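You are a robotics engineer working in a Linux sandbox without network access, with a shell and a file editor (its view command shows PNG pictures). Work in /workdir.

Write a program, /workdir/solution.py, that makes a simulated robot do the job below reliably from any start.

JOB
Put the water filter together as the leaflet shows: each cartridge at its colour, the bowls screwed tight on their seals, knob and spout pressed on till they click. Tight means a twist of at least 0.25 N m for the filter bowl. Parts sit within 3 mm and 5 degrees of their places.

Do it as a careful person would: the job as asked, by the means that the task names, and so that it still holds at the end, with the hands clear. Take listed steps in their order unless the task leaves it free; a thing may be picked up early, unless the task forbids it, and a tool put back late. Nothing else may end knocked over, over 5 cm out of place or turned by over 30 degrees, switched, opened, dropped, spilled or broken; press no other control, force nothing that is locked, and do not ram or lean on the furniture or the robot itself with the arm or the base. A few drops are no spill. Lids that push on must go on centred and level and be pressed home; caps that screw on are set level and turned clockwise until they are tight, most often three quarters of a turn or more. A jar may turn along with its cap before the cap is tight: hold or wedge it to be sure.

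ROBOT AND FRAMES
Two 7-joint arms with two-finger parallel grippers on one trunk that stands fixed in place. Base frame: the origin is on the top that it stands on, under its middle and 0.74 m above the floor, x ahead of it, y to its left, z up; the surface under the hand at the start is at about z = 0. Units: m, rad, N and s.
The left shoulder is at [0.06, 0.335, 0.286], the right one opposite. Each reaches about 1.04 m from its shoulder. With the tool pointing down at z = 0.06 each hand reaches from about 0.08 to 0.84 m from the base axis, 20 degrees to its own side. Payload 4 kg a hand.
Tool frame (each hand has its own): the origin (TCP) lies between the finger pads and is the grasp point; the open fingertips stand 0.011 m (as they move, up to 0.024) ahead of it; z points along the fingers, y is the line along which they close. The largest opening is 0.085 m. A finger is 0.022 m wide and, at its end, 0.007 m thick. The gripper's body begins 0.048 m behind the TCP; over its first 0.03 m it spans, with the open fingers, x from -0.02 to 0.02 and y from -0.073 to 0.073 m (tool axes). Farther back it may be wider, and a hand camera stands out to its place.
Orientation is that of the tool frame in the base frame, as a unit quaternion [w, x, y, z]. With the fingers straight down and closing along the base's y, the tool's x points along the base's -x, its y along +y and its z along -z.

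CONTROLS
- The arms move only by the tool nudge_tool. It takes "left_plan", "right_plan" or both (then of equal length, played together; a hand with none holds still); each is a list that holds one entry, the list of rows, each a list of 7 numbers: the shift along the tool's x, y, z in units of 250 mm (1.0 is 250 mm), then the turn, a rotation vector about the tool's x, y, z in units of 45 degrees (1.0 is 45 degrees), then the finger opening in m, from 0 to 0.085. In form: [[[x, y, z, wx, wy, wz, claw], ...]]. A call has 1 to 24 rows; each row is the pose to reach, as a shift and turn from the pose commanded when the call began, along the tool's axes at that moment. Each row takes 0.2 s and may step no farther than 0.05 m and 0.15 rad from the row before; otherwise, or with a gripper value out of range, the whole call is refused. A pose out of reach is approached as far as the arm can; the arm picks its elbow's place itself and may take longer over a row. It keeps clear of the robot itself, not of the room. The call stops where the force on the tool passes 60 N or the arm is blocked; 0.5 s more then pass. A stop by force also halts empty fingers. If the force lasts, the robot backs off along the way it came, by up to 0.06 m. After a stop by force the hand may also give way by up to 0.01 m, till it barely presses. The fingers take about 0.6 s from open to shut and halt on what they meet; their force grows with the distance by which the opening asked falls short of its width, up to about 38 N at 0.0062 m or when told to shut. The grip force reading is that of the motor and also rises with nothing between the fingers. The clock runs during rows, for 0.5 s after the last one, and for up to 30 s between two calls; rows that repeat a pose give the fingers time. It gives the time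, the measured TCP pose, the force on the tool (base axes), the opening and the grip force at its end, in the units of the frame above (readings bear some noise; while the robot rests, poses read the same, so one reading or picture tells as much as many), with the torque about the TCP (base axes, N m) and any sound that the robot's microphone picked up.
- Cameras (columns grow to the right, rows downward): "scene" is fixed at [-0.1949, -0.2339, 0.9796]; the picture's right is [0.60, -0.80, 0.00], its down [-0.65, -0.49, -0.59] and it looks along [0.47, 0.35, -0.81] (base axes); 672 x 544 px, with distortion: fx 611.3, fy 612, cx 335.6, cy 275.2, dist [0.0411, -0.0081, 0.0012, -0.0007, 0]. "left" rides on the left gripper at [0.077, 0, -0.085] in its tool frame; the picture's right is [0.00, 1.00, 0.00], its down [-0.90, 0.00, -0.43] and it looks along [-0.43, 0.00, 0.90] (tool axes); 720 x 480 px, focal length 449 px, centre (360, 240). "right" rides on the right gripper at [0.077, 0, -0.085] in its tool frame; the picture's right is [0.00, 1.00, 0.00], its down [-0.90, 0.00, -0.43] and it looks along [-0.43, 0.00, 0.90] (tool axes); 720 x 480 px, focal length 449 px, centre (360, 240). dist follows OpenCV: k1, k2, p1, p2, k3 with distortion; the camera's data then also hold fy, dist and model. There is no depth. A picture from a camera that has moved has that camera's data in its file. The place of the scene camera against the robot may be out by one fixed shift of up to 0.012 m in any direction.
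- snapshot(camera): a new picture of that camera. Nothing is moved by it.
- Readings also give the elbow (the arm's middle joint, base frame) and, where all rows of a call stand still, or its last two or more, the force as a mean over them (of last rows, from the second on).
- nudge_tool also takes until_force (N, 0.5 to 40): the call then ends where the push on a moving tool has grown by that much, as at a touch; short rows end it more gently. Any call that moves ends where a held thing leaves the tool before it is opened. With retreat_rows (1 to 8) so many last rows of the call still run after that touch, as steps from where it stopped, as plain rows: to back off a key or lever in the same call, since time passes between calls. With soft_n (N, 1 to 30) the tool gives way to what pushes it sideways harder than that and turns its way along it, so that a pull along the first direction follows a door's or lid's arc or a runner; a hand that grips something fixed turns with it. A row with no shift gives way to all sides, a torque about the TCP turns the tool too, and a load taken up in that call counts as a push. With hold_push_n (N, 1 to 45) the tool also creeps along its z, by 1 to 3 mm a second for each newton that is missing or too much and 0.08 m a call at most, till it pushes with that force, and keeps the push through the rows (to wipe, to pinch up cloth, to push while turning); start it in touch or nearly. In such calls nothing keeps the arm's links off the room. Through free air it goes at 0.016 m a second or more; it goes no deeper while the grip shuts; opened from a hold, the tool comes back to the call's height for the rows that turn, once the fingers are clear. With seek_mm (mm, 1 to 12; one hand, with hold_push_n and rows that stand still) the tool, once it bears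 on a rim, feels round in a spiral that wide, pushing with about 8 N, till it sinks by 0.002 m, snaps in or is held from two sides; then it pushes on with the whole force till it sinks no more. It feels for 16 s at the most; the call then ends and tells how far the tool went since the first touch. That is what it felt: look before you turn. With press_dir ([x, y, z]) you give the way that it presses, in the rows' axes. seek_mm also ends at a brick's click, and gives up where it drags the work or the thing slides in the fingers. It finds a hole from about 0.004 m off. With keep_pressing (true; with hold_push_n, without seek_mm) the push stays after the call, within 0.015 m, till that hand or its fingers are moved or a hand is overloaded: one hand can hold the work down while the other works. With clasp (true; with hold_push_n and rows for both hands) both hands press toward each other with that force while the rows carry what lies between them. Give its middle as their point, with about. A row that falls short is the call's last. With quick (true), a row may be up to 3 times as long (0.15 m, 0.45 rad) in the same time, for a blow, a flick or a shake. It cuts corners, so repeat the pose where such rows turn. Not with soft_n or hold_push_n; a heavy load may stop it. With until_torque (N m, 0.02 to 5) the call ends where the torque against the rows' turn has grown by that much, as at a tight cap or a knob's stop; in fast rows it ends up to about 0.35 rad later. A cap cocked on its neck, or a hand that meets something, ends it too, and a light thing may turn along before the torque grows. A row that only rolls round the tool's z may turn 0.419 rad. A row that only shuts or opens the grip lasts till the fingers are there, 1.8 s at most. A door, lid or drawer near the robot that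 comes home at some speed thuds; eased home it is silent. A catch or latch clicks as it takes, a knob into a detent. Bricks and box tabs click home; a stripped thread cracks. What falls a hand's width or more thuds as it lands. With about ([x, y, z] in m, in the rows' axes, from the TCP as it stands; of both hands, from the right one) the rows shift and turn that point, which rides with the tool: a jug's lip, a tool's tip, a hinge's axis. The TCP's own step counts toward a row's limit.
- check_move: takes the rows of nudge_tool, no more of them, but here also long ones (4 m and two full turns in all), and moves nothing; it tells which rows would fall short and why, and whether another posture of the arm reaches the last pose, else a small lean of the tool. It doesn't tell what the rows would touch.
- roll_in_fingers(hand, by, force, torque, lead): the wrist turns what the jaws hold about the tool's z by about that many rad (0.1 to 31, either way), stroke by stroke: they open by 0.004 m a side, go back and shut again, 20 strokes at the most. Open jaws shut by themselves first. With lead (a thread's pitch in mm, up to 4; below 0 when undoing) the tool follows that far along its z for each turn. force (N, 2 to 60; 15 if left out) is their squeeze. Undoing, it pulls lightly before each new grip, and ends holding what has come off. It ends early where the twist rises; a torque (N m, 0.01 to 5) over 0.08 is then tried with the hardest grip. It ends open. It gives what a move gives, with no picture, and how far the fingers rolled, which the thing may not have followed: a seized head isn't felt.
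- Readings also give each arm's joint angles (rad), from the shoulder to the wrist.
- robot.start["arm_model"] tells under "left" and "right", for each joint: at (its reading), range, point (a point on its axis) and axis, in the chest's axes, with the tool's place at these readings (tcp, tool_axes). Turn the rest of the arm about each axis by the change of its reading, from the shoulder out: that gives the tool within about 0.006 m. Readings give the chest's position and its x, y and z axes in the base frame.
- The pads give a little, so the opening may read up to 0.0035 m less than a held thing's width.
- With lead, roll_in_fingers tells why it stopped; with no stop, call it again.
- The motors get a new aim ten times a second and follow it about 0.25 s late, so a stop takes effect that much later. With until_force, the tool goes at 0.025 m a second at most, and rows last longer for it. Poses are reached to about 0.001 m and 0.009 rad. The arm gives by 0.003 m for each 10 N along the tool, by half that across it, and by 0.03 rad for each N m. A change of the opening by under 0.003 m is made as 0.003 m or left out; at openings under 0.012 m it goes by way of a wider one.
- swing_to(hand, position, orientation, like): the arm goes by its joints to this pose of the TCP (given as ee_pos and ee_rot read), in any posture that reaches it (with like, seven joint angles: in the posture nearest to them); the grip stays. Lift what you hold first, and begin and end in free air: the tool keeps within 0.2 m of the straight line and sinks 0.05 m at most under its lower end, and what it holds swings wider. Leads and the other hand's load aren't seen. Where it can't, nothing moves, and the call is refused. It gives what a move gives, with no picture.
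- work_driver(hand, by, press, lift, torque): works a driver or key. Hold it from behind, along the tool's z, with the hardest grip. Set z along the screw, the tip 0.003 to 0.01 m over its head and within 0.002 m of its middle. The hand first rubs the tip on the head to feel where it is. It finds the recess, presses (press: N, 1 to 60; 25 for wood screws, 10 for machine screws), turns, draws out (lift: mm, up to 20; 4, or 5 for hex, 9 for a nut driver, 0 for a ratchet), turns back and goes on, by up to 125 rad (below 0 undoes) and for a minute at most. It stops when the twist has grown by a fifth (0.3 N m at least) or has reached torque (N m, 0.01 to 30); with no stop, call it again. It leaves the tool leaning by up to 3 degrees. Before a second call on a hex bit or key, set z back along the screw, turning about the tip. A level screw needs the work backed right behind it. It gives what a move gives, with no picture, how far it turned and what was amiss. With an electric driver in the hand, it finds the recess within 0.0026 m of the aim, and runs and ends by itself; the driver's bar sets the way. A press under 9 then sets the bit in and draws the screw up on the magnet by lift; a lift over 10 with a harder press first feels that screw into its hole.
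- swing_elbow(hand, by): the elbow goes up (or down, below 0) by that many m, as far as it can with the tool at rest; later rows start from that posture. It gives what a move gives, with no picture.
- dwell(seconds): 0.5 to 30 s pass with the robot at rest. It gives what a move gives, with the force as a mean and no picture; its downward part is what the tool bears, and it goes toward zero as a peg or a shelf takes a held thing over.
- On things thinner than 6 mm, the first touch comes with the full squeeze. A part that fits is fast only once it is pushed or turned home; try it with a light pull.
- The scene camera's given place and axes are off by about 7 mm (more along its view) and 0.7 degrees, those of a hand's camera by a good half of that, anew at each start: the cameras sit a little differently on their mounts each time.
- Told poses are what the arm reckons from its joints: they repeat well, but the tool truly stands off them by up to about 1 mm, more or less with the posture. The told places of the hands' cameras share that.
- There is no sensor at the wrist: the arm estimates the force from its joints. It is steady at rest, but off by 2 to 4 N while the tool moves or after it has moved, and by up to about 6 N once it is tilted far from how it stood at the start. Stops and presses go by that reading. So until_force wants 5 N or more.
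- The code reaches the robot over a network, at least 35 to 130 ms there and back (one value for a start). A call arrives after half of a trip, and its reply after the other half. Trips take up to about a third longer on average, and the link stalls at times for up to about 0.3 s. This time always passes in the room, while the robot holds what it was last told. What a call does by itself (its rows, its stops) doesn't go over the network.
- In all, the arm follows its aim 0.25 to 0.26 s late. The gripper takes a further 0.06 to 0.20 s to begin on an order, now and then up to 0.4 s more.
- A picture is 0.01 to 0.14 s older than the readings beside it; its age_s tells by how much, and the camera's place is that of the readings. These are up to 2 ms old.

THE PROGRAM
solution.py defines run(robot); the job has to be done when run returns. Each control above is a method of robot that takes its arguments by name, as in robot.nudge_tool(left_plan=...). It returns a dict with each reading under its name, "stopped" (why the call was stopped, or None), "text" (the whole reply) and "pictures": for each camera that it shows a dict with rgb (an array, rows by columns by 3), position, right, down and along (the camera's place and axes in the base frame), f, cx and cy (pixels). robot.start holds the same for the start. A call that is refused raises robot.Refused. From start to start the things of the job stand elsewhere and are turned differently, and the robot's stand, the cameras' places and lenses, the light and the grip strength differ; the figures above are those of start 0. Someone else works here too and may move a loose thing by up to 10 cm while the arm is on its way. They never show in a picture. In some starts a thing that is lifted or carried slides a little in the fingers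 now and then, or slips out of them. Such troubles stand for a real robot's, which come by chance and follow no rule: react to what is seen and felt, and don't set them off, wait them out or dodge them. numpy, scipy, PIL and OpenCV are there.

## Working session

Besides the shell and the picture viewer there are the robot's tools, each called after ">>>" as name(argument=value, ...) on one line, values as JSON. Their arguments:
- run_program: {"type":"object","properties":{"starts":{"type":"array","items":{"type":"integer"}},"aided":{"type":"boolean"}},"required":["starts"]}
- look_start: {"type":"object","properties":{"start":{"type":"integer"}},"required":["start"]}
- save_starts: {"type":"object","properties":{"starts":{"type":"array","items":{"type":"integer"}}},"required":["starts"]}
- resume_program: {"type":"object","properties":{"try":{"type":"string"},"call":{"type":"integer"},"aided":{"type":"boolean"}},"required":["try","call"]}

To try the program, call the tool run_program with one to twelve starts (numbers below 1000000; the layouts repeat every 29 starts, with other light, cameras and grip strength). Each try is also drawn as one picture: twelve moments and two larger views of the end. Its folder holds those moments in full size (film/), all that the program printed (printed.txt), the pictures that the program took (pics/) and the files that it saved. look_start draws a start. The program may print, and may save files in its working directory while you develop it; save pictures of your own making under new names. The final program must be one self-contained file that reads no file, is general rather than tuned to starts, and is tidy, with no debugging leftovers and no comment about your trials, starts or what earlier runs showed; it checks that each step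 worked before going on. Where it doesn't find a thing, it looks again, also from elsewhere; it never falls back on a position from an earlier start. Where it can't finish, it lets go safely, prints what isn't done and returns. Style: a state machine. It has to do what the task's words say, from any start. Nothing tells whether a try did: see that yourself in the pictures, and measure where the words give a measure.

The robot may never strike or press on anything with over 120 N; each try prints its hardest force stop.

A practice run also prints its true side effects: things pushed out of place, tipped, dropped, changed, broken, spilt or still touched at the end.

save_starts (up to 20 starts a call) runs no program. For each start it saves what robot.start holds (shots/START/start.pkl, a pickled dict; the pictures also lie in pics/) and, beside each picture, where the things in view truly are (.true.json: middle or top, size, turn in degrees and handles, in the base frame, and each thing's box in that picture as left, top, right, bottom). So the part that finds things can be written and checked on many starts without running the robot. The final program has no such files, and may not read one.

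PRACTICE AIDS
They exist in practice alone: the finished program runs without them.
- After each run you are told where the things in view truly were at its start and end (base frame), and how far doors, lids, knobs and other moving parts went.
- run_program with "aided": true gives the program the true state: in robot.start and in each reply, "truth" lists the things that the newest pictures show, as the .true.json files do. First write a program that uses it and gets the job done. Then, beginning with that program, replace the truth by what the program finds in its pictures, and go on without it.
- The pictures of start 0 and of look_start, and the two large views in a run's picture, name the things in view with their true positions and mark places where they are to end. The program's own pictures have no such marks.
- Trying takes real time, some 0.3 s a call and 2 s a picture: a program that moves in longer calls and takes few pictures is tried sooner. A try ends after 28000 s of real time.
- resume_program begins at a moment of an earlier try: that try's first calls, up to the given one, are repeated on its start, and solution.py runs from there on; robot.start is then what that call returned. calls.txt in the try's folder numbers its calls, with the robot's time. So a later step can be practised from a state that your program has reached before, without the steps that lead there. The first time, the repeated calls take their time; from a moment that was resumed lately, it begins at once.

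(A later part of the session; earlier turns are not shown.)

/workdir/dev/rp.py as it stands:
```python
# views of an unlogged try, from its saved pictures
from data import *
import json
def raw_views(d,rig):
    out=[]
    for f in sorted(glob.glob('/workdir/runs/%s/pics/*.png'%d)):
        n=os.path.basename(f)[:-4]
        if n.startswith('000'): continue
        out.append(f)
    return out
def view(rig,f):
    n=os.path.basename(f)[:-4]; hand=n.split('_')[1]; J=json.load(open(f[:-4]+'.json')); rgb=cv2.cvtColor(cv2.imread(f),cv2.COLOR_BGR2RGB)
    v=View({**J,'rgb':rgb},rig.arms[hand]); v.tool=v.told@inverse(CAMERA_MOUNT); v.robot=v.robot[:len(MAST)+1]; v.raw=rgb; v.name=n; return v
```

```bash
cd /workdir; sed -n 283,350p src/60_job.py; cat src/50_scene.py
```

```text
        paths, costs = prying(flat, self.scene.board)
        poses = np.concatenate([backed(paths[:, 0], APPROACH[:0:-1]), paths, raised(paths[:, -1:], 0.04)], axis=1)
        solids, options = self.scene.solids(part), []
        for arm in self.arms:
            strain, postures = arm.strain(poses, solids, 0.07)
            cost = costs + strain + 0.1 * np.abs(postures - arm.joints).sum(axis=1) + 0.4 * arm.parked
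            options += [(cost[i], arm, paths[i]) for i in np.flatnonzero(np.isfinite(cost))]
        for _, arm, path in sorted(options, key=lambda option: option[0])[:30]:
            grasp = inverse(flat) @ path[0]
            if (next(self.onto_head(self.scene.borne(path[-1] @ inverse(grasp))), None)
                    and arm.has_way(arm.tool, backed(path[0], APPROACH[-1]), self.scene.solids())):
                break
        else:
            raise Setback("no hand can get at the seal")
        path = self.approach(arm, flat, grasp, 0.07) @ inverse(flat) @ path
        arm.settle(path[0])
        arm.grip(0.063)
        arm.grip(0.055)
        arm.nudge(path[1:])
        arm.grip(0.068)
        arm.slide(raised(arm.tool, 0.04))
        part.frame = path[-1] @ inverse(grasp)
        return self.examine

    def onto_head(self, frame, any_turn=False):
        """The moves that bring the part from a frame to its place; the spout's gooseneck has to end over the knob."""
        step, handling = self.step, HANDLING[self.step.kind]
        turns = GOOSENECK[None] if step.kind is SPOUT and not any_turn else SPINS
        targets = self.scene.head @ pose(step.place) @ turns @ handling.seat
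        drop, dearest = handling.entry + HOVER - handling.seat[2, 3], SHIFTING if any_turn else STANDING
        return moves(self.arms, step.kind, frame, targets, drop, self.scene.solids(step.part), dearest)

    def plan(self):
        """Finds a move onto the head, or one to a place from which there is such a move, or else to any bare place."""
        kind, part, solids = self.step.kind, self.step.part, self.scene.solids(self.step.part)

        def by_the_way():
            if kind is SPOUT:
                yield from itertools.islice(self.onto_head(part.frame, any_turn=True), 6)
            spots = self.scene.free_spots(part, part.middle, 6)
            for spot in spots:
                for frame in shifted(kind.stagings, spot):
                    ways = moves(self.arms, kind, part.frame, alike(kind, frame), 0.05, solids)
                    ways = list(itertools.islice(ways, 2))
                    if ways and next(self.onto_head(frame, any_turn=kind is SPOUT), None):
                        yield from ways
            for spot in spots:
                frames = SPINS[::2] @ alike(kind, part.frame)[0]
                frames = np.array([kind.set_on(frame, spot + 0.004 * UP) for frame in frames])
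                yield from itertools.islice(moves(self.arms, kind, part.frame, frames, 0.05, solids), 3)

        for self.move in itertools.chain(itertools.islice(self.onto_head(part.frame), 12), by_the_way()):
            if self.has_way(self.move, solids):
                return self.pick
        if kind is SEAL or kind is SPOUT and slant(part.frame) < 1.0:
            raise Setback(f"no hand can bring the {kind.name} to its place")
        return self.drag

    def drag(self):
        """A part that lies too tightly for any hold is drawn into the open under the shut fingertips."""
        part, solids = self.step.part, self.scene.solids(self.step.part)
        for shift, arm in itertools.product(self.scene.ways_out(part)[:12], self.handiest(part.middle)):
            paths, costs = dragging(part.kind, part.frame, shift)
            costs += arm.strain(paths, solids, 0.0)[0]
            path = paths[np.argmin(costs)]
            if np.isfinite(costs.min()) and arm.has_way(arm.tool, path[0], self.scene.solids()):
                break
        else:
# ---------------------------------------------------------------- what is known of the table

SURE, LIKELY = 0.6, 0.43
ELBOW_ROOM = 0.1


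class Part:
    """One part: where it is (None while it is lost), whether it sits on the head, and how often it gave trouble."""

    def __init__(self, kind):
        self.kind, self.frame, self.seated, self.troubles = kind, None, False, 0

    @property
    def middle(self):
        return carry(self.frame, self.kind.middle)


class Scene:
    """The things on the table. Hints are places at which a lost part may be, with their merit and its kind."""

    def __init__(self, rig):
        self.rig, self.hints = rig, []
        self.head = self.leaflet = self.board = None
        self.parts = [Part(kind) for kind in [SEAL] * 3 + list(CARTRIDGES.values()) + [BOWL] * 3 + [KNOB, SPOUT]]
        self.spout = self.parts[-1]

    def lose(self, part, place=None):
        self.hints.append((1.0, part.kind, part.middle if place is None else place))
        part.frame, part.seated = None, False

    def lost(self):
        return [part for part in self.parts if part.frame is None]

    def known(self):
        return [part for part in self.parts if part.frame is not None]

    def wall(self):
        """Whatever may stand behind the leaflet."""
        shoulders = carry(inverse(self.head), [arm.chain.shoulder for arm in self.rig.arms.values()])
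        back = max(carry(inverse(self.head), origin(self.leaflet))[1] + 0.12, shoulders[:, 1].max() + ELBOW_ROOM)
        return Block(self.head, [-1.0, back, 0.0], [1.0, back + 0.5, 1.2])

    def unknown_room(self):
        """Before the table is seen: the space above it, and a wall on each side, unless an arm already is there."""
        arms = self.rig.arms.values()
        beside = max(arm.chain.shoulder[1] for arm in arms) + ELBOW_ROOM
        walls = [Block(pose(axes=spin(bearing)), [distance, -1.0, 0.0], [distance + 0.5, 1.0, 1.2])
                 for bearing, distance in ((0.0, 0.68), (np.pi / 2, beside), (-np.pi / 2, beside))]
        return [Block(pose(), [0.1, -1.0, 0.0], [1.2, 1.0, 0.28])] + [
            wall for wall in walls if all(min(arm.hand_gap(arm.tool, [wall]), arm.link_gap(arm.joints, [wall])) > -0.015
                                          for arm in arms)]

    def solids(self, without=None):
        """All that the arms have to keep clear of."""
        if self.leaflet is None:
            return self.unknown_room()
        solids = [TABLE, self.wall()] + head_solids(self.head) + leaflet_solids(self.leaflet)
        solids += [] if self.board is None else board_solids(self.board)
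        for part in self.parts:
            if part is not without and part.frame is not None:
                solids += part.kind.solids(part.frame)
            elif part is not without:
                solids.append(Block(pose(), [-0.1, -1.0, 0.0], [1.2, 1.0, 0.06 + part.kind.length]))
        return solids

    def clutter(self, part, on_head=False):
        """What could hide a part in a picture, or pass for it."""
        on_head = on_head or part.kind is SEAL or part.frame is not None and self.over_head(part.middle)
        others = [other for other in self.known() if other is not part and other.kind is not SEAL]
        return (leaflet_solids(self.leaflet) + ([] if on_head else head_solids(self.head))
                + [solid for other in others for solid in other.kind.solids(other.frame)])

    def over_head(self, point):
        return head_solids(self.head)[0].distance(point * [1, 1, 0]) < 0.005

    def on_boss(self, seal):
        """Whether a seal lies flat round one of the board's bosses."""
        return slant(seal) < 0.14 and min(norm(carry(inverse(self.board), origin(seal)) - boss - SHOULDER * UP)
                                          for boss in BOSSES) < 0.005

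    def in_holder(self, spout):
        """Whether the spout's stem is in the holder, be it only a little way."""
        offset = carry(inverse(self.board), origin(spout)) - HOLDER
        return slant(spout) < 0.5 and norm(offset[:2]) < 0.015 and offset[2] < 0.04

    def borne(self, seal):
        """A seal's frame, lifted out of whatever it lies on."""
        frames, balls = raised(seal, np.arange(0.0, 0.005, 0.0005)), SEAL.balls()
        bearers = [TABLE] + board_solids(self.board) + head_solids(self.head)
        gaps = clearance(carry(frames, balls[:, :3]), balls[:, 3], bearers)
        return frames[np.argmax(gaps > -0.0012)]

    def update(self, views, bar=SURE):
        """Forgets the loose parts that are gone from their places in the views, and takes in those that show."""
        for part in self.known():
            if not part.seated:
                self.follow(part, views)
        kinds = dict.fromkeys(part.kind for part in self.lost() if part.kind is not SPOUT or self.board is not None)
        found = [(merit, kind, frame) for kind in kinds for merit, frame in self.finds(kind, views) if merit > LIKELY]
        for merit, kind, frame in sorted(found, key=lambda item: -item[0]):
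            waiting = [part for part in self.lost() if part.kind is kind]
            if waiting and not self.taken(kind, frame):
                if merit > bar:
                    waiting[0].frame = frame
                else:
                    self.hints.append((merit, kind, carry(frame, kind.middle)))
        if self.board is None:
            self.take_in_board(views)

    def follow(self, part, views):
        kind, clutter = part.kind, self.clutter(part)
        views = [view for view in views if in_sight(view, kind, part.frame, clutter) > 0.8]
        upright_spout = kind is SPOUT and slant(part.frame) < 0.5
        if views and not upright_spout and (before := likeness(views, kind, part.frame, clutter)) < 0.7:
            merit, frame = appraise(views, kind, part.frame, clutter)
            if merit < LIKELY:
                self.lose(part)
            elif likeness(views, kind, frame, clutter) > before + 0.15:
                part.frame = frame

    def finds(self, kind, views):
        """The merits and the frames of all that looks like such a part on the table."""
        clutter, cells = self.clutter(Part(kind), on_head=kind.layer != "grey"), self.cells()
        starts = rough_poses(views, kind, clutter)
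        if kind is KNOB and self.board is not None:
            for floor, top in ((DECK, head_solids(self.head)[0]), (BOARD_TOP, board_solids(self.board)[0])):
                starts += [start for start in rough_poses(views, kind, clutter, floor)
                           if top.distance(carry(start, kind.middle) * [1, 1, 0]) < 0.002]
        if kind is SPOUT:
            for upright in (self.board @ IN_HOLDER, self.head @ pose(SOCKET + HANDLING[SPOUT].home * UP)):
                starts += list(upright @ SPINS[::2])
        found = [(merit, frame) for merit, frame in candidates(views, kind, starts, clutter)
                 if norm((cells - carry(frame, kind.middle))[:, :2]).min() < 0.06]
        if kind is SPOUT and len(views) > 1 and not any(merit > SURE for merit, _ in found):
            found += candidates(views, kind, tumbled(views, clutter, self.solids(self.spout)), clutter)
        return [or_leaning(views, kind, merit, frame, clutter) if 0.3 < merit < SURE else (merit, frame)
                for merit, frame in found]

    def taken(self, kind, frame):
        """Whether a known part of the same colour already fills that place."""
        return any(norm(part.middle - carry(frame, kind.middle)) < max(kind.radius, part.kind.radius) + 0.012
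                   or clearance(carry(frame, kind.core), 0.0, part.kind.solids(part.frame)) < -0.005
                   for part in self.known() if part.kind.layer == kind.layer)

    def doubt(self):
        """A lost part may have been taken for another of its colour, so those count as lost too."""
        layers = {part.kind.layer for part in self.lost()}
        for part in self.known():
            if not part.seated and part.kind.layer in layers and part.kind not in (SEAL, SPOUT):
                self.lose(part)

    def take_in_board(self, views):
        """The spout first stands in its holder on the board, under the seals."""
        self.board = find_board(views, [part.frame for part in self.known() if part.kind is SEAL])
        if self.board is not None:
            self.spout.frame = self.board @ IN_HOLDER

    def follow_board(self, views):
        """The light board is easily shifted, and the spout goes with it."""
        clutter = self.clutter(Part(BOWL))
        board, share = max((fit_board(views, self.board, clutter, reach) for reach in (0.004, 0.016)),
                           key=lambda item: item[1])
        if share > 0.55:
            if self.in_holder(self.spout.frame):
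                self.spout.frame = board @ inverse(self.board) @ self.spout.frame
            self.board = board

    def stretch(self, points):
        """How far points are from the nearer shoulder."""
        return np.min([norm(points - arm.chain.shoulder) for arm in self.rig.arms.values()], axis=0)

    def cells(self):
        """Places all over the table at which a part could be."""
        x, y = np.meshgrid(np.arange(-0.48, 0.67, 0.06), np.arange(-0.48, 0.4, 0.06))
        cells = carry(self.head, np.column_stack([x.ravel(), y.ravel(), np.full(x.size, 0.03)]))
        return cells[(self.stretch(cells) < 1.04) & (cells[:, 0] > -0.06) & (self.wall().distance(cells) > 0)]

    def surroundings(self, part):
        """All that stands on the table besides a part, the robot's own feet included."""
        return self.solids(part)[1:] + MAST + [arm.chain.pedestal() for arm in self.rig.arms.values()]

    def free_spots(self, part, near, count):
        """Bare places on the table, round the head and near a point, where a part can be put down."""
        x, y = np.meshgrid(np.arange(-0.3, 0.46, 0.04), np.arange(-0.24, 0.13, 0.04))
        spots = carry(self.head, np.column_stack([x.ravel(), y.ravel(), 0 * x.ravel()]))
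        needed = 0.03 + max(part.kind.length / 2, part.kind.radius)
        gap = clearance(spots[:, None] + 0.02 * UP, 0.0, self.surroundings(part), care=needed + 0.03)
        way, chosen = norm(spots - origin(self.head)) + norm(spots - near), []
        for i in np.argsort(0.1 * way + 0.1 * ramp(self.stretch(spots), 0.6, 0.8) - gap):
            if gap[i] > needed and spots[i, 0] > 0.15 and all(norm(spots[i] - spot) > 0.1 for spot in chosen):
                chosen.append(spots[i])
        return chosen[:count]

    def ways_out(self, part):
        """Level shifts that take a part into the open, the best first; last, those on which it is turned aside."""
        shifts = np.concatenate([length * axis(self.head @ SPINS, 0) for length in (0.04, 0.08, 0.16, 0.24)])
        frames, balls = shifted(part.frame, shifts[:, None] * np.linspace(0.0, 1.0, 13)[:, None]), part.kind.balls()
        gaps = clearance(carry(frames, balls[:, :3]), balls[:, 3], self.surroundings(part), care=0.03)
        rub = np.maximum(min(gaps[0, 0], 0.0) - 0.003 - gaps.min(axis=1), 0.0)
        useful = (rub < 0.012) & (gaps[:, -1] > min(gaps[0, 0] + 0.008, 0.025))
        remote = ramp(self.stretch(part.middle + shifts), 0.65, 1.05)
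        cost = 8 * (norm(shifts) + remote) - 150 * gaps[:, -1] - 30 * gaps.mean(axis=1) + 10000 * rub
        return shifts[useful][np.argsort(cost[useful])]
```

```bash
cd /workdir; cat dev/hooks.py; cat dev/o_cap.py; cat src/40_things.py; sed -n 1,60p src/55_plans.py; ls runs | tail -30
```

```text
# ======== development hooks
import pickle as _pk, functools as _ft, time as _tm, traceback as _tb
_S={'n':0,'truth':[],'job':None,'state':'','meta':[]}
_LOG=open('log.txt','w')
def _log(*a): _print('%6.1f'%_S['job'].rig.reading['clock'],*a,flush=True,file=_LOG)
import builtins as _b
_print=_b.print
def print(*a):
    _log('>>',*a)
    if not str(a[0]).startswith('Setback'): _print(*a)
def _mm(v,d=1): return (np.asarray(v)*1000).round(d).tolist()
def _err(kind,frame):
    c=carry(frame,[0.0285,0,0.0755] if kind is SPOUT else kind.middle)
    tt=[t for t in _S['truth'] if kind.name in t['name']]
    if not tt: return 'at %s tilt %.0f'%(_mm(c,0),np.degrees(slant(frame)))
    t=min(tt,key=lambda t:norm(c-t['centre']))
    s='err %s tilt %.0f/%s'%(_mm(c-t['centre']),np.degrees(slant(frame)),t['tilt'])
    if kind is BOWL and 60<t['tilt']<120: s+=' yawerr %.0f'%np.degrees(wrap(heading(axis(frame))-np.radians(t['yaw']-90)))
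    if kind is SPOUT: s+=' yawerr %.0f'%np.degrees(wrap(heading(axis(frame,0))-np.radians(t['yaw']-90)))
    return s
_cmd=Arm.command
def _command(self,control,**k):
    f0=self.read('contact_force'); p0=origin(self.tool); r=_cmd(self,control,**k)
    if 'until_force' in k and r['stopped']: _log('   TOUCH',_S['state'],_S['job'].step.kind.name.split()[-1],'grew %.1f'%((self.read('contact_force')-f0)@unit(p0-origin(self.tool))),'abs %.1f'%norm(self.read('contact_force')),'went %.1f'%(1000*norm(p0-origin(self.tool))))
    if control=='snapshot':
        _S['truth']=r.get('truth') or []; p=r['pictures'][self.name]; j=_S['job']
        _S['meta'].append(dict(hand=self.name,pic={a:b for a,b in p.items() if a!='rgb'},truth=_S['truth'],state=_S['state'],lens=self.lens,step=j.step and j.step.name,
            grasp=j.move and j.move.grasp,heads={a.name:h for a,h in j.heads.items()},leaflet=j.scene.leaflet,board=j.scene.board,parts=[(q.kind.name,q.frame,q.seated) for q in j.scene.parts],
            last={a:b for a,b in self.rig.reading.items() if a not in('pictures','text','truth','arm_model')}))
        _pk.dump(_S['meta'],open('meta.pkl','wb'))
    elif control=='swing_to': _S['swings']=_S.get('swings',0)+1; _log('   swing',r['stopped'] or '')
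    elif control=='roll_in_fingers': _log('  roll',r.get('fingers rolled'),r.get('stopped'),'z',_mm(self.tool[2,3]),r.get('heard',''))
    elif control=='nudge_tool':
        if 'hold_push_n' in k: _log('  push',k['hold_push_n'],'z',_mm(self.tool[2,3]),r[self.name+'_contact_force'],r.get('heard',''),r['stopped'] or '')
        elif r.get('heard') or 'out of reach' in r['text'] or (r['stopped'] and 'as much as' not in r['stopped']): _log('  !!',r.get('heard',''),r['stopped'],'reach' if 'out of reach' in r['text'] else '')
    elif control=='check_move' and 'fall short' in r['text']: _log('  check_move:',r['text'][:160].replace('\n',' '))
    return r
Arm.command=_command
def _wrap(name):
    f=getattr(Job,name)
    @_ft.wraps(f)
    def g(self):
        _S['job']=self; _S['state']=name; t=_tm.process_time()
        if name not in('choose',): _log(name,'[%s]'%(self.step and self.step.name) if name in('examine','screw','snap_on') else '','#%d'%len(_S['meta']))
        r=f(self)
        if name in('take_stock','look_closer'):
            for a in self.arms: _log('  ',a.name,'head',_mm(origin(self.heads[a])),np.degrees(heading(axis(self.heads[a],0))).round(2),'lens',_mm(origin(a.lens)),_mm(turn_vector(a.lens[:3,:3])))
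        if name in('take_stock','search'): _log('   lost',[p.kind.name for p in self.scene.lost()])
        if name=='take_stock' and 'ONLY' in globals(): self.steps=[q for q in self.steps if ONLY(q)]
        if name=='examine' and self.step.part.frame is not None: _log('  ',_err(self.step.kind,self.step.part.frame))
        if name=='plan' and r!=self.drag:
            m=self.move; _log('  ',m.arm.name,'hold',_mm(origin(m.grasp),0),'tilt %.0f'%np.degrees(np.arctan2(-m.grasp[0,2],-m.grasp[2,2])),'on head' if self.on_head(m.target) else 'STAGING %s'%_mm(origin(m.target),0),'cpu %.1f'%(_tm.process_time()-t))
        if name=='pick': _log('   width',self.move.arm.width,self.move.arm.read('finger_force'))
        return r
    setattr(Job,name,g)
for _n in ('survey','take_stock','look_closer','search','choose','examine','loosen','plan','drag','pick','bring','lower','shed','check','screw','unscrew','snap_on','recover','finish'): _wrap(_n)
_fih=fit_in_hand
def fit_in_hand(views,tool,kind,frame,taken):
    r=_fih(views,tool,kind,frame,taken); _log('   hand',[v.arm.name[0] for v in views],'expected',_err(kind,frame),'fitted',_err(kind,r)); return r
_feel=Arm.feel
def _f(self,goal,*a,**k):
    r=_feel(self,goal,*a,**k); _log('   feel short %.1f z %.1f'%(r*1000,self.tool[2,3]*1000)); return r
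Arm.feel=_f
_refit=refit
def refit(views,kind,frame,reach,*a,**k):
    r=_refit(views,kind,frame,reach,*a,**k)
    if reach<0.0065: _log('   refit',len(views),'share %.2f moved %.1f'%(r[1],1000*norm(origin(r[0])-origin(frame))),_err(kind,r[0]))
    return r
_sits=sits
def sits(view,kind,home,solids):
    global fit
    f0=fit
    def g(*a,**k):
        r=f0(*a,**k); _log('   sits share %.2f moved %.1f %.1f'%(r[1],1000*apart(r[0],a[2])[0],np.degrees(apart(r[0],a[2])[1])),'home',_err(kind,home)); return r
    fit=g
    try: return _sits(view,kind,home,solids)
    finally: fit=f0
_measure=measure
def measure(views,kind,frame,solids):
    r=_measure(views,kind,frame,solids); _log('   measure',len(views),'%.2f'%r[0],'' if r[2] else 'UNSURE'); return r
_hangs=hangs
def hangs(view,board,height):
    global fit_board
    f0=fit_board; q=[]
    def g(*a,**k):
        r=f0(*a,**k); q.append(round(float(r[1]),2)); return r
    fit_board=g
    try: r=_hangs(view,board,height)
    finally: fit_board=f0
    _log('   hangs',r,q,[(t['centre'],t['tilt']) for t in _S['truth'] if 'board' in t['name']]); return r
_lose=Scene.lose
def lose(self,part,place=None):
    _log('   LOSE',part.kind.name,_err(part.kind,part.frame) if part.frame is not None else ''); _lose(self,part,place)
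Scene.lose=lose
_run=run
def run(robot):
    import os; _print(os.getcwd(),file=_LOG)
    _pk.dump({k:v for k,v in robot.start.items() if k!='pictures'},open('start.pkl','wb'))
    try: _run(robot)
    except Exception: _log(_tb.format_exc()); _print('CRASH',_tb.format_exc()[-300:])
    _print('setbacks',_S['job'].setbacks)
_off=offset_from
def offset_from(view,kind,frame,solids):
    r=_off(view,kind,frame,solids); _log('   offset',None if r is None else _mm(r),_err(kind,shifted(frame,0 if r is None else r))); return r
MOST_TRIES=5
_choose=Job.choose
def choose(self):
    return self.finish if self.rig.reading['clock']>2000 else _choose(self)
Job.choose=choose
_look=Job.look
def look(self,*a,**k):
    if _S['state']=='search' and _S.get('looks',0)>30: raise Setback('dev cap')
    r=_look(self,*a,**k)
    if _S['state']=='search': _S['looks']=_S.get('looks',0)+1
    return r
Job.look=look
# ---------------------------------------------------------------- the things
# The head's frame stands under its middle neck, x toward the tap end, y toward its back. The board's stands under
# its middle boss, x toward the spout's holder. A part's stands at the end that goes onto the head, z upward.

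NECKS = [np.array([x, 0.0, 0.0]) for x in (-0.088, 0.0, 0.088)]
STEM, SOCKET = np.array([0.175, -0.027, 0.0]), np.array([0.1751, 0.018, 0.0])
BOSSES, HOLDER = [np.array([x, 0.0, 0.0]) for x in (-0.08, 0.0, 0.08)], np.array([0.154, 0.0, 0.0])
DECK, BOARD_TOP, SHOULDER = 0.034, 0.008, 0.02
BOARD_END = np.array([-0.118, 0.0, 0.0])
IN_HOLDER = pose(HOLDER + 0.0215 * UP, lean(0.033)) @ pose(-0.01 * UP)
TABLE = Block(pose(), [-2.0, -2.0, -0.5], [2.0, 2.0, 0.0])


def disc(place, radius, height, count=32):
    return Turned([(radius, 0.0), (radius, height), (0.0, height)], count, creases=(1,), only=(1,), place=place)


def neck_rims(creases):
    return [Turned([(0.0222, 0.05), (0.0203, 0.05), (0.0203, DECK)], 48, creases, (1,), neck) for neck in NECKS]


HEAD_BODY = [rectangle((-0.134, -0.0475), (0.214, 0.0475), 0.025, spacing=0.025)]
HEAD_CIRCLES = neck_rims((1,)) + [disc(STEM, 0.012, 0.042), disc(SOCKET, 0.0106, 0.056)]
HEAD_STAGES = [(neck_rims(()), "bright", 0.012), (neck_rims(()), "bright", 0.006), (neck_rims((1,)), "bright", 0.003),
               (HEAD_CIRCLES, None, 0.0012), (HEAD_CIRCLES, None, 0.001)]
BOARD_EDGES = [rectangle((-0.118, -0.036), (0.182, 0.036), BOARD_TOP)] + [disc(boss, 0.0212, 0.025) for boss in BOSSES]
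LEAFLET_FACE = [(-0.21, 0, 0.265), (-0.21, -0.0965, 0), (0.21, -0.0965, 0), (0.21, 0, 0.265)]
LEAFLET_EDGES = [Border(LEAFLET_FACE, 0.03, (0, 1, 2))]


def post(frame, place, radius, height, foot=0.0):
    return Rod(carry(frame, place + foot * UP), carry(frame, place + height * UP), radius)


def head_solids(head):
    return [Block(head, [-0.134, -0.0475, 0.0], [0.214, 0.0475, DECK]),
            Block(head, [-0.156, -0.012, 0.0], [0.236, 0.012, 0.007]),
            Rod(carry(head, [-0.104, 0.04, 0.017]), carry(head, [-0.104, 0.066, 0.017]), 0.007),
            post(head, STEM, 0.012, 0.042), post(head, STEM, 0.0035, 0.053), post(head, SOCKET, 0.0106, 0.056)
            ] + [post(head, neck, *size) for neck in NECKS for size in ((0.0225, 0.05), (0.005, 0.06))]


def board_solids(board):
    return [Block(board, [-0.118, -0.036, 0.0], [0.182, 0.036, BOARD_TOP]), post(board, HOLDER, 0.01, 0.032)
            ] + [post(board, boss, *size) for boss in BOSSES for size in ((0.0256, SHOULDER), (0.0212, 0.025))]


def leaflet_solids(leaflet):
    """The two leaves of the folded card."""
    return [Block(leaflet @ pose([0.0, side * 0.0965, 0.0], turn([side * 0.349, 0.0, 0.0])),
                  [-0.215, -0.008, 0.0], [0.215, 0.008, 0.287]) for side in (-1, 1)]


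class Kind:
    """A kind of part: its size, its looks and the ways it can rest on a flat top."""

    def __init__(self, name, layer, radius, length, outline, details=()):
        self.name, self.layer, self.radius, self.length = name, layer, radius, length
        self.outline, self.details = list(outline), list(details) or list(outline)
        self.rough = [cylinder(radius, length, 12)]
        self.middle, self.gap = length / 2 * UP, 0.004
        self.core = np.outer(np.linspace(0.15, 0.85, 5), length * UP)
        self.rods = [(np.zeros(3), length * UP, radius)]
        self.rests = np.concatenate([pose(self.middle)[None], self.lying(12, np.pi)]) @ pose(-self.middle)
        self.stagings = np.concatenate([self.rests[:1], self.lying(6) @ pose(-self.middle)])

    def lying(self, count, sweep=2 * np.pi):
        """Poses of the part's middle as it lies on its side, x upward."""
        return pose(self.radius * UP, spin(np.arange(count) * sweep / count) @ lean(-np.pi / 2))

    def stages(self, reach):
        """How to fit the part from that far off: by its colour where it has only one, else by all its edges at once."""
        coarse = (self.outline, self.layer) if self.layer in ("red", "blue") else (self.details, None)
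        return [(*coarse, reach), (*coarse, max(reach / 2.5, 0.002)),
                (self.details, None, 0.0015), (self.details, None, 0.001)]

    def solids(self, frame):
        return [Rod(carry(frame, a), carry(frame, b), radius) for a, b, radius in self.rods]

    def balls(self):
        """Balls that fill the part."""
        return np.array([[*point, radius] for a, b, radius in self.rods for point in
                         np.linspace(a + 0.7 * radius * unit(b - a), b - 0.7 * radius * unit(b - a), 4)])

    def lowest(self, frame):
        balls = self.balls()
        return np.min(carry(frame, balls[:, :3])[:, 2] - balls[:, 3])

    def set_on(self, frame, spot):
        """The frame, tilted as it is, at which the part touches the table over a spot."""
        return shifted(frame, spot - carry(frame, self.middle) * [1, 1, 0] - self.lowest(frame) * UP)


class SealKind(Kind):
    WALL = 0.0268

    def __init__(self):
        section = [(0.0244, 0.005), (0.0244, 0.0), (0.0293, 0.0), (0.0293, 0.005), (0.0244, 0.005), (0.0244, 0.0)]
        super().__init__("seal", "red", 0.0293, 0.005, [Turned(section, 48, only=(1, 2, 3, 4))])
        self.rough, self.gap = [Turned(section, 12, only=(1, 2, 3, 4))], 0.002
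        corners = self.WALL * axis(spin(np.arange(13) * np.pi / 6), 0) + self.middle
        self.core, self.rods = corners[1:], [(a, b, 0.0026) for a, b in zip(corners, corners[1:])]
        tilts = np.concatenate([np.eye(3)[None], spin(np.arange(8) * np.pi / 4) @ lean(0.35)])
        self.rests = pose(self.middle, tilts) @ pose(-self.middle)
        self.stagings = self.rests[:1]

    def balls(self):
        return np.column_stack([self.core, np.full(len(self.core), 0.003)])


class SpoutKind(Kind):
    """The spout; its gooseneck reaches out along x. The tube mirrors the table but for a bright streak."""

    def __init__(self):
        bend = np.array([(0, 52), (0, 67), (0, 82), (0, 97), (0, 112), (0.4, 121), (4, 132), (11.2, 140), (20.6, 145),
                         (31, 146.6), (42, 146.3), (52.9, 142), (59.6, 132), (60.5, 121), (60.5, 105)]) / 1000
        line = np.insert(CubicSpline(np.arange(len(bend)), bend)(np.linspace(0, len(bend) - 1, 43)), 1, 0.0, axis=1)
        boss = Turned([(0.0, 0.0205), (0.0087, 0.0205), (0.0087, 0.045), (0.0037, 0.0505)], 24)
        streak = Tube(np.vstack([0.003 * UP, 0.027 * UP, line[::3]]), 0.002)
        super().__init__("spout", "streak", 0.0085, 0.151, [streak], [Tube(line, 0.0037), boss])
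        self.line, self.rough, self.core, self.middle, self.gap = line, [streak], line[::6], line[8], 0.002
        self.rods = [(np.zeros(3), 0.0205 * UP, 0.004), (0.0205 * UP, 0.05 * UP, 0.0085)]
        self.rods += [(line[a], line[b], 0.0045) for a, b in itertools.pairwise((0, 15, 21, 27, 33, 37, 42))]
        self.rests = np.concatenate([self.lying(48) @ pose([-0.0025, 0, 0], lean(-0.05) @ spin(side * np.pi / 2))
                                     for side in (-1, 1)]) @ pose(-self.middle)
        self.stagings = self.rests[::8]


def cartridge_kind(colour):
    """A cartridge is the same at both ends: a bore with a bevel, and a white collar."""
    end = np.array([(0.0, 3.0), (5.5, 3.0), (8.4, 0.0), (17.0, 0.0), (18.0, 1.6), (18.0, 8.6), (17.7, 20.0)]) / 1000
    creases = (1, 2, 3, 10, 11, 12) + (() if colour == "white" else (4, 5, 8, 9))
    body = Turned(np.vstack([end, end[::-1] * [1, -1] + [0.0, 0.104]]), 32, creases)
    layer = "green" if colour == "green" else "grey"
    return Kind(f"{colour} cartridge", layer, 0.018, 0.104, [cylinder(0.0177, 0.104)], [body])


SEAL, SPOUT = SealKind(), SpoutKind()
CARTRIDGES = {colour: cartridge_kind(colour) for colour in ("white", "green", "black")}
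KNOB_PROFILE = [(0.0, 0.0), (0.0135, 0.0), (0.0135, 0.023), (0.012, 0.025), (0.0, 0.025)]
KNOB = Kind("knob", "blue", 0.0137, 0.025, [Turned(KNOB_PROFILE)], [Turned(KNOB_PROFILE, creases=(1, 3))])
BOWL_OUTSIDE = Turned([(0.0, 0.0), (0.029, 0.0), (0.029, 0.012), (0.0275, 0.015), (0.0275, 0.072), (0.0281, 0.074),
                       (0.0281, 0.1025), (0.0225, 0.107), (0.0, 0.107)])
BOWL_INSIDE = Turned([(0.0, 0.0), (0.0244, 0.0), (0.0244, 0.099), (0.019, 0.104), (0.0, 0.104)],
                     creases=(1,), clear=True)
BOWL = Kind("bowl", "grey", 0.0285, 0.107, [cylinder(0.026, 0.107)], [BOWL_OUTSIDE, BOWL_INSIDE])

# ---------------------------------------------------------------- how the parts are handled

# A hold that costs STANDING or more only serves to stand the spout in its socket, and from SHIFTING on to shift it.
STANDING, SHIFTING = 3.0, 4.0


def hold(point, tilt, back=0.0, yaw=0.0, cant=0.0):
    """A tool pose in a part's frame: it points at a point, tilted (degrees) about the line along which it closes."""
    axes = lean(math.radians(cant)) @ spin(math.radians(yaw)) @ lean(math.radians(tilt)) @ DOWNWARD
    return pose(point, axes) @ pose([0.0, 0.0, -back])


def axial_holds(*rows):
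    """Holds on a part's axis, from rows of height, tilt, setback and cost; the camera goes to either side."""
    return [(hold(height * UP, sign * tilt, back), cost + 0.2 * (sign > 0 and tilt > 20))
            for height, tilt, back, cost in rows for sign in ((1, -1) if tilt % 180 else (1,))]


def lying_holds(kind, heights, tilts):
    """Holds that shift a part which lies on its side; their fingertips stay just clear of the table."""
    rows = []
    for height, tilt, room in itertools.product(heights, tilts, (0.0045, 0.011)):
        angle = math.radians(tilt)
        reach = min((kind.radius - room - 0.01 * abs(math.cos(angle))) / math.sin(angle), 0.02)
        if reach + 0.01 * abs(math.cos(angle)) > 0.006:
            rows.append((height, tilt, 0.024 - reach, SHIFTING + 20 * abs(height - kind.length / 2) - 50 * reach + 1))
    return axial_holds(*rows)


def tube_holds():
    """Holds across the spout's tube, all along it and from every side at which the hand is clear of the rest."""
    holds, balls = [], hand_balls(0.028)
    for i, side, back in itertools.product(range(3, 40, 6), np.arange(12) * np.pi / 6, (0.013, 0.0215)):
        section = pose(SPOUT.line[i], lean(heading((SPOUT.line[i + 1] - SPOUT.line[i - 1])[[2, 0]])) @ spin(side))
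        holds += [(section @ hold(np.zeros(3), tilt, back), SHIFTING + 60 * back + i / 40) for tilt in (-90, 90)]
    return [(tool, cost) for tool, cost in holds
            if clearance(carry(tool, balls[:, :3]), balls[:, 3], SPOUT.solids(pose())) > 0.004]


class Handling:
    """How a kind of part is held and set onto the head.

    The fingers come in at opening and read one of the widths on the part. The part's end first meets the head at
    height entry and comes to rest in the pose seat, or at most slack higher; once it is fast, it stands at height home.
    """

    def __init__(self, holds, opening, widths, entry, seat, home, slack, margin=0.002):
        self.holds, self.costs = np.array([item[0] for item in holds]), np.array([item[1] for item in holds])
        self.opening, self.widths, self.entry, self.seat, self.home = opening, np.array(widths), entry, seat, home
        self.slack, self.margin = slack, margin


CARTRIDGE_HANDLING = Handling(
    axial_holds((0.09, 0, 0, 0), (0.088, 15, 0, 0.2), (0.085, 30, 0, 0.5), (0.082, 45, 0, 0.9), (0.074, 40, 0.009, 1.3),
                (0.074, 50, 0.009, 1.2), (0.086, 50, 0.009, 1.4), (0.08, 62, 0.009, 1.6), (0.07, 90, 0.008, 2.0))
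    + lying_holds(CARTRIDGES["white"], (0.012, 0.035, 0.06, 0.08, 0.097), (35, 50, 70, 90)),
    0.05, [0.034], 0.06, pose(DECK * UP), DECK, 0.011)
HANDLING = {
    SEAL: Handling(
        [(hold([SEAL.WALL, 0.0, 0.0025], tilt, 0.022 + 0.0002 * abs(tilt), yaw, cant), abs(tilt) / 8 + abs(cant) / 30)
071_start526
072_start529
072_start530
072_start531
072_start532
072_start533
072_start534
072_start535
072_start536
072_start537
072_start538
072_start539
072_start540
073_start541
073_start542
073_start543
073_start544
073_start545
073_start546
073_start547
073_start548
073_start549
073_start550
073_start551
073_start552
074_start545
075_start543
076_start543
077_start543
078_start545
```

```bash
cd /workdir; sed -n 60,201p src/55_plans.py; cat dev/z16.py; grep -n "def appraise" -A28 src/45_finding.py; grep -n "def sits" -A16 src/45_finding.py
```

```text
        [(hold([SEAL.WALL, 0.0, 0.0025], tilt, 0.022 + 0.0002 * abs(tilt), yaw, cant), abs(tilt) / 8 + abs(cant) / 30)
         for tilt in (0, -12, 12, -24, 24) for yaw in (-90, 90) for cant in (0, -7, 7)],
        0.017, [0.006], 0.06, pose(0.0477 * UP, lean(-0.1)), DECK + 0.0005, 0.005, margin=-0.0005),
    **{kind: CARTRIDGE_HANDLING for kind in CARTRIDGES.values()},
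    BOWL: Handling(
        axial_holds((0.089, 0, 0, 0), (0.089, 15, 0, 0.2), (0.087, 30, 0, 0.4), (0.083, 40, 0, 0.7),
                    (0.072, 50, 0, 0.6), (0.085, 50, 0, 0.7), (0.085, 62, 0, 1.1), (0.085, 75, 0, 1.6),
                    (0.06, 90, 0, 2.0), (0.03, 130, 0, 2.0), (0.018, 180, 0, 2.0), (0.092, 22, 0.006, 2.2),
                    (0.09, 35, 0.012, 2.2), (0.085, 60, 0.012, 2.2), (0.07, 85, 0.012, 2.6))
        + lying_holds(BOWL, (0.02, 0.055, 0.095), (40, 65, 90, 115, 140)),
        0.072, [0.055], DECK + 0.104, pose(0.0485 * UP), 0.0395, 0.012),
    KNOB: Handling(
        axial_holds((0.0125, 0, 0.0145, 0), (0.0145, 15, 0.0145, 0.4), (0.016, 30, 0.016, 0.8), (0.014, 50, 0.018, 1.5),
                    (0.0125, 90, 0.014, 2.0), (0.011, 130, 0.018, 2.0), (0.0125, 180, 0.0145, 2.0))
        + [(hold([aside, 0.0, 0.0125], 0, 0.0145), 1.5) for aside in (-0.005, 0.005)]
        + [(hold(KNOB.middle, 0, back, yaw, 90), SHIFTING + 50 * back) for yaw in (-90, 90) for back in (0.015, 0.021)]
        + lying_holds(KNOB, [0.0125], (35, 52, 70, 110, 128, 145)),
        0.042, [0.027, 0.025], 0.053, pose(0.043 * UP), 0.042, 0.005, margin=0.0015),
    SPOUT: Handling(
        [(hold([0.008, 0.0, 0.128], tilt, 0.0, yaw), abs(tilt) / 25 + yaw / 120) for tilt in (0, -15, 15, -30, 30)
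         for yaw in (0, 180)]
        + [(hold(0.036 * UP, sign * tilt, back, yaw), cost) for sign in (-1, 1) for yaw in (-90, 90)
           for tilt, back, cost in ((50, 0.0235, 3.0), (65, 0.021, 3.3))]
        + tube_holds(),
        0.028, [0.008, 0.017], 0.056, pose(0.0368 * UP), 0.0355, 0.009, margin=0.0005),
}
SPINS = pose(axes=spin(np.arange(24) * np.pi / 12))
APPROACH = np.array([0.0, 0.02, 0.04, 0.06])
HOVER = 0.025
GOOSENECK = pose(axes=spin(-np.pi / 2))


def alike(kind, frame):
    """All the frames that describe a part at this pose equally well."""
    if kind is SPOUT:
        return frame[None]
    if kind is SEAL and slant(frame) > 0.14:
        return frame @ pose(axes=spin(heading(frame[2, :2]) + np.array([-0.2, 0.0, 0.2])))
    frames = [frame, turned_over(kind, frame)] if kind in CARTRIDGES.values() else [frame]
    return np.concatenate([item @ pose(axes=spin(heading(item[2, :2]))) @ SPINS for item in frames])


def backed(tools, distances):
    """Tool poses drawn back along their own z; a list of distances adds an axis."""
    steps = pose(np.multiply.outer(-np.asarray(distances), UP))
    return (tools[..., None, :, :] if np.ndim(distances) else tools) @ steps


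class Move:
    """A way to bring a part from one frame to another: the arm, its hold, and how high the part goes over each."""

    def __init__(self, arm, grasp, source, lift, target, drop):
        self.arm, self.grasp, self.source, self.lift, self.target, self.drop = arm, grasp, source, lift, target, drop


def centred(grasp, planned):
    """A measured hold, less what the closing fingers take out: they bring the part midway and square between them."""
    off = inverse(planned) @ grasp
    return planned @ pose(origin(off) * [1, 0, 1], lean(turn_vector(off[:3, :3])[1]))


def held_balls(kind, grasp):
    balls = kind.balls()
    return np.column_stack([carry(inverse(grasp), balls[:, :3]), balls[:, 3]])


def stations(arm, kind, frames, height, solids, holds):
    """The cost and the posture of each hold (rows) on a part at each frame (columns), with room to come and go."""
    handling = HANDLING[kind]
    tools = frames @ holds[:, None]
    poses = np.concatenate([backed(tools, APPROACH), raised(tools[:, :, None], np.array([0.5, 1.0]) * height)], axis=2)
    shut = arm.hand_gap(tools, [TABLE], handling.widths[0], NO_LOAD) > handling.margin
    cost, postures = np.full(shut.shape, np.inf), np.zeros(shut.shape + (7,))
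    cost[shut], postures[shut] = arm.strain(poses[shut], solids, handling.opening, margin=handling.margin)
    return cost, postures


def moves(arms, kind, frame, targets, drop, solids, dearest=np.inf):
    """Yields the moves that bring a part from its frame to one of the targets, the easiest first."""
    handling, sources, lift, options = HANDLING[kind], alike(kind, frame), 0.05, []
    holds, costs = handling.holds[handling.costs < dearest], handling.costs[handling.costs < dearest]
    for arm in arms:
        picks, pick_postures = stations(arm, kind, sources, lift, solids, holds)
        usable = np.flatnonzero(np.isfinite(picks).any(axis=1))
        if not len(usable):
            continue
        sets, set_postures = stations(arm, kind, targets, drop, solids, holds[usable])
        for row, h in enumerate(usable):
            way = np.abs(pick_postures[h][:, None] - set_postures[row]) @ [2, 1, 1, 1, 1, 1, 0.7]
            cost = costs[h] + picks[h][:, None] + sets[row] + 0.12 * way + 0.4 * arm.parked
            for i, j in zip(*np.unravel_index(np.argsort(cost, axis=None)[:2], cost.shape)):
                if np.isfinite(cost[i, j]):
                    options.append((cost[i, j], Move(arm, holds[h], sources[i], lift, targets[j], drop)))
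    for _, move in sorted(options, key=lambda option: option[0]):
        yield move


def prying(seal, board):
    """Tool paths that grip a seal across its boss and rock it up and sideways until one side stands free."""
    stages = [(0.0, 0, 0.0), (0.001, 6, 0.0013), (0.002, 12, 0.0022), (0.005, 15, 0.0022), (0.008, 18, 0.0022),
              (0.011, 20, 0.0015)]
    rocking = np.array([pose([shift, 0.0, rise], lean(math.radians(angle))) for shift, angle, rise in stages])
    choices = list(itertools.product((-1, 1), np.arange(-6, 6) * np.pi / 12, (-90, 90), (0, -12, 12, -24, 24)))
    paths = [pose(carry(seal, SEAL.middle), board[:3, :3] @ spin(side * np.pi / 2 + skew))
             @ rocking @ hold(np.zeros(3), tilt, 0.0155, yaw) for side, skew, yaw, tilt in choices]
    return np.array(paths), np.array([1.5 * abs(skew) + abs(tilt) / 10 for _, skew, _, tilt in choices])


def dragging(kind, frame, shift):
    """Tool paths on which the shut fingertips come down on a part's thickest piece, draw it along and rise again."""
    rod = max(kind.solids(frame), key=lambda solid: solid.radius)
    top = np.append(rod.middle[:2], rod.corners()[:, 2].max())
    tilts, bearings, rolls = (grid.ravel() for grid in np.meshgrid([0.0, 0.35, 0.7], np.arange(8), np.arange(4)))
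    axes = spin(heading(shift) + bearings * np.pi / 4) @ lean(tilts) @ DOWNWARD @ spin(rolls * np.pi / 2)
    way = np.vstack([0.05 * UP, np.outer(np.linspace(0.0, 1.0, 5), shift), shift + 0.05 * UP])
    return shifted(backed(pose(top, axes), fingertip(0.0))[:, None], way), 3 * tilts


def drawing(spout, height):
    """Frames through which the spout leaves its holder.

    It is set upright and then leans as the light board would if it came along, so that the stem can't wedge.
    """
    upright = pose(carry(spout, 0.01 * UP) - 0.01 * UP, spin(heading(axis(spout, 0))))
    rises = np.linspace(0.0, height, 7)
    return upright @ pose(np.outer(rises, UP), lean(-rises / norm(HOLDER - BOARD_END)))


def camera_over(eye, target):
    """The tool's pose for a picture from eye toward target, with the robot's forward direction up in it."""
    sight = unit(np.subtract(target, eye))
    right = unit(np.cross(sight, [1.0, 0.0, 0.0]))
    return pose(eye, np.column_stack([right, np.cross(sight, right), sight])) @ inverse(CAMERA_MOUNT)


def viewpoints(target, distance):
    """Camera poses that show a point a little above the picture's middle, with their slants and distances."""
    slants, bearings, rolls, spans = (grid.ravel() for grid in np.meshgrid(
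        [0.1, 0.35, 0.6, 0.85], np.arange(10) * np.pi / 5, np.arange(8) * np.pi / 4, [distance, 1.35 * distance]))
    sights = spin(bearings) @ lean(slants) @ DOWNWARD @ spin(rolls)
    return pose(target - spans[:, None] * sights[..., 2], sights @ turn([-0.15, 0.0, 0.0])), slants, spans

# is a bowl on its neck recognised, and a bare cartridge not?
from rp import *
d='073_start545'; rig=rig_for('/workdir/runs/x_start545'); F=raw_views(d,rig); V=[view(rig,f) for f in F[:21]]
s=Scene(rig); s.head=find_head(V[:3]); s.leaflet=find_leaflet(V[:3],s.head); heads={}
def cal(views):
    a=views[0].arm; head=heads.get(a,fit(views[:1],HEAD_STAGES,s.head,FLAT_PLAY)[0])
    for _ in range(2): head,share=fit(views,HEAD_STAGES,pose(origin(head)*[1,1,0],head[:3,:3]),[0.01,0.01,0.0002,0,0,.03],calibrate=True)
    heads[a]=s.head=head; print(a.name,(origin(head)*1000).round(1),share)
cal(V[3:5]); cal(V[5:7]); cal(V[5:7]+V[7:11]); cal(V[3:5]+V[11:15])
for names in (('497','500'),('487','490'),('413','416'),('450','453'),('370','373')):
    vs=[view(rig,f) for f in F if os.path.basename(f)[:3] in names]
    print(names,[[round(float(x),2) for x in (appraise(vs,BOWL,s.head@pose(n)@HANDLING[BOWL].seat,leaflet_solids(s.leaflet))[0],
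        fit(vs,[(BOWL.details,None,r) for r in (0.003,0.002,0.001)],s.head@pose(n)@HANDLING[BOWL].seat,[0.002,0.002,0.003,0.02,0.02,0])[1])] for n in NECKS])
244:def appraise(views, kind, frame, solids, resting=True):
245-    """Fits a part near a pose; returns how well edges and colour bear it out, from 0 to 1, and its frame.
246-
247-    A colourless part stands out only against the table.
248-    """
249-    views = [view for view in views if in_sight(view, kind, frame, solids) > 0.3]
250-    if not views:
251-        return 0.0, frame
252-    frame, merit = refit(views, kind, frame, 0.007, solids, resting and kind is not SEAL)
253-    if kind.layer not in ("grey", "streak") or kind.lowest(frame) < BOARD_TOP:
254-        merit += (likeness(views, kind, frame, solids) - merit) * (0.45 if kind in (BOWL, SPOUT) else 0.6)
255-    if kind is KNOB:
256-        merit += 0.25 * (hollowness(views, frame) - hollowness(views, turned_over(kind, frame)))
257-    return merit * right_shade(views, kind, frame, solids), frame
258-
259-
260-def same_pose(kind, a, b):
261-    if kind is SPOUT:
262-        return norm(carry(a, kind.core) - carry(b, kind.core)).max() < 0.008
263-    return norm(carry(a, kind.middle) - carry(b, kind.middle)) < 0.004 and abs(axis(a) @ axis(b)) > 0.98
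264-
265-
266-def candidates(views, kind, starts, solids):
267-    """The appraisals of a part at rough poses, either way round where its ends differ, the best first."""
268-    found, tried = [], []
269-    for start in starts:
270-        if not any(same_pose(kind, start, other) for other in tried):
271-            ends = [start, turned_over(kind, start)] if kind in (BOWL, KNOB) else [start]
272-            found += [appraise(views, kind, end, solids) for end in ends]
168:def sits(view, kind, home, solids):
169-    """Whether a view shows the part at its place on the head."""
170-    if kind is SEAL:
171-        frame, share = refit([view], kind, home, 0.003, solids)
172-    else:
173-        stages = [(kind.details, None, reach) for reach in (0.003, 0.002, 0.001)]
174-        frame, share = fit([view], stages, home, [0.002, 0.002, 0.0003, 0.02, 0.02, 0.1 * (kind is SPOUT)], solids)
175-    distance, angle = apart(frame, home)
176-    return share > 0.5 and distance < 0.0045 and (angle if kind is SPOUT else slant(frame)) < 0.1
177-
178-
179-def fit_in_hand(views, tool, kind, frame, taken):
180-    """Where a held part truly is. Since the hand took it, at the pose taken, it may have slid down and swung."""
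181-    play = [0.003, 0.002, 0.003, 0.2, 0.15, 0.1] if kind is SEAL else [0.003, 0.0004, 0.003, 0.008, 0.06, 0.008]
182-    was_up = tool[:3, :3] @ taken[2, :3]
183-    ups = unit([UP, UP + was_up, was_up]) if was_up[2] < 0.9 else [UP]
184-    tries = [(tool, 0.0015, 0.0)]
```

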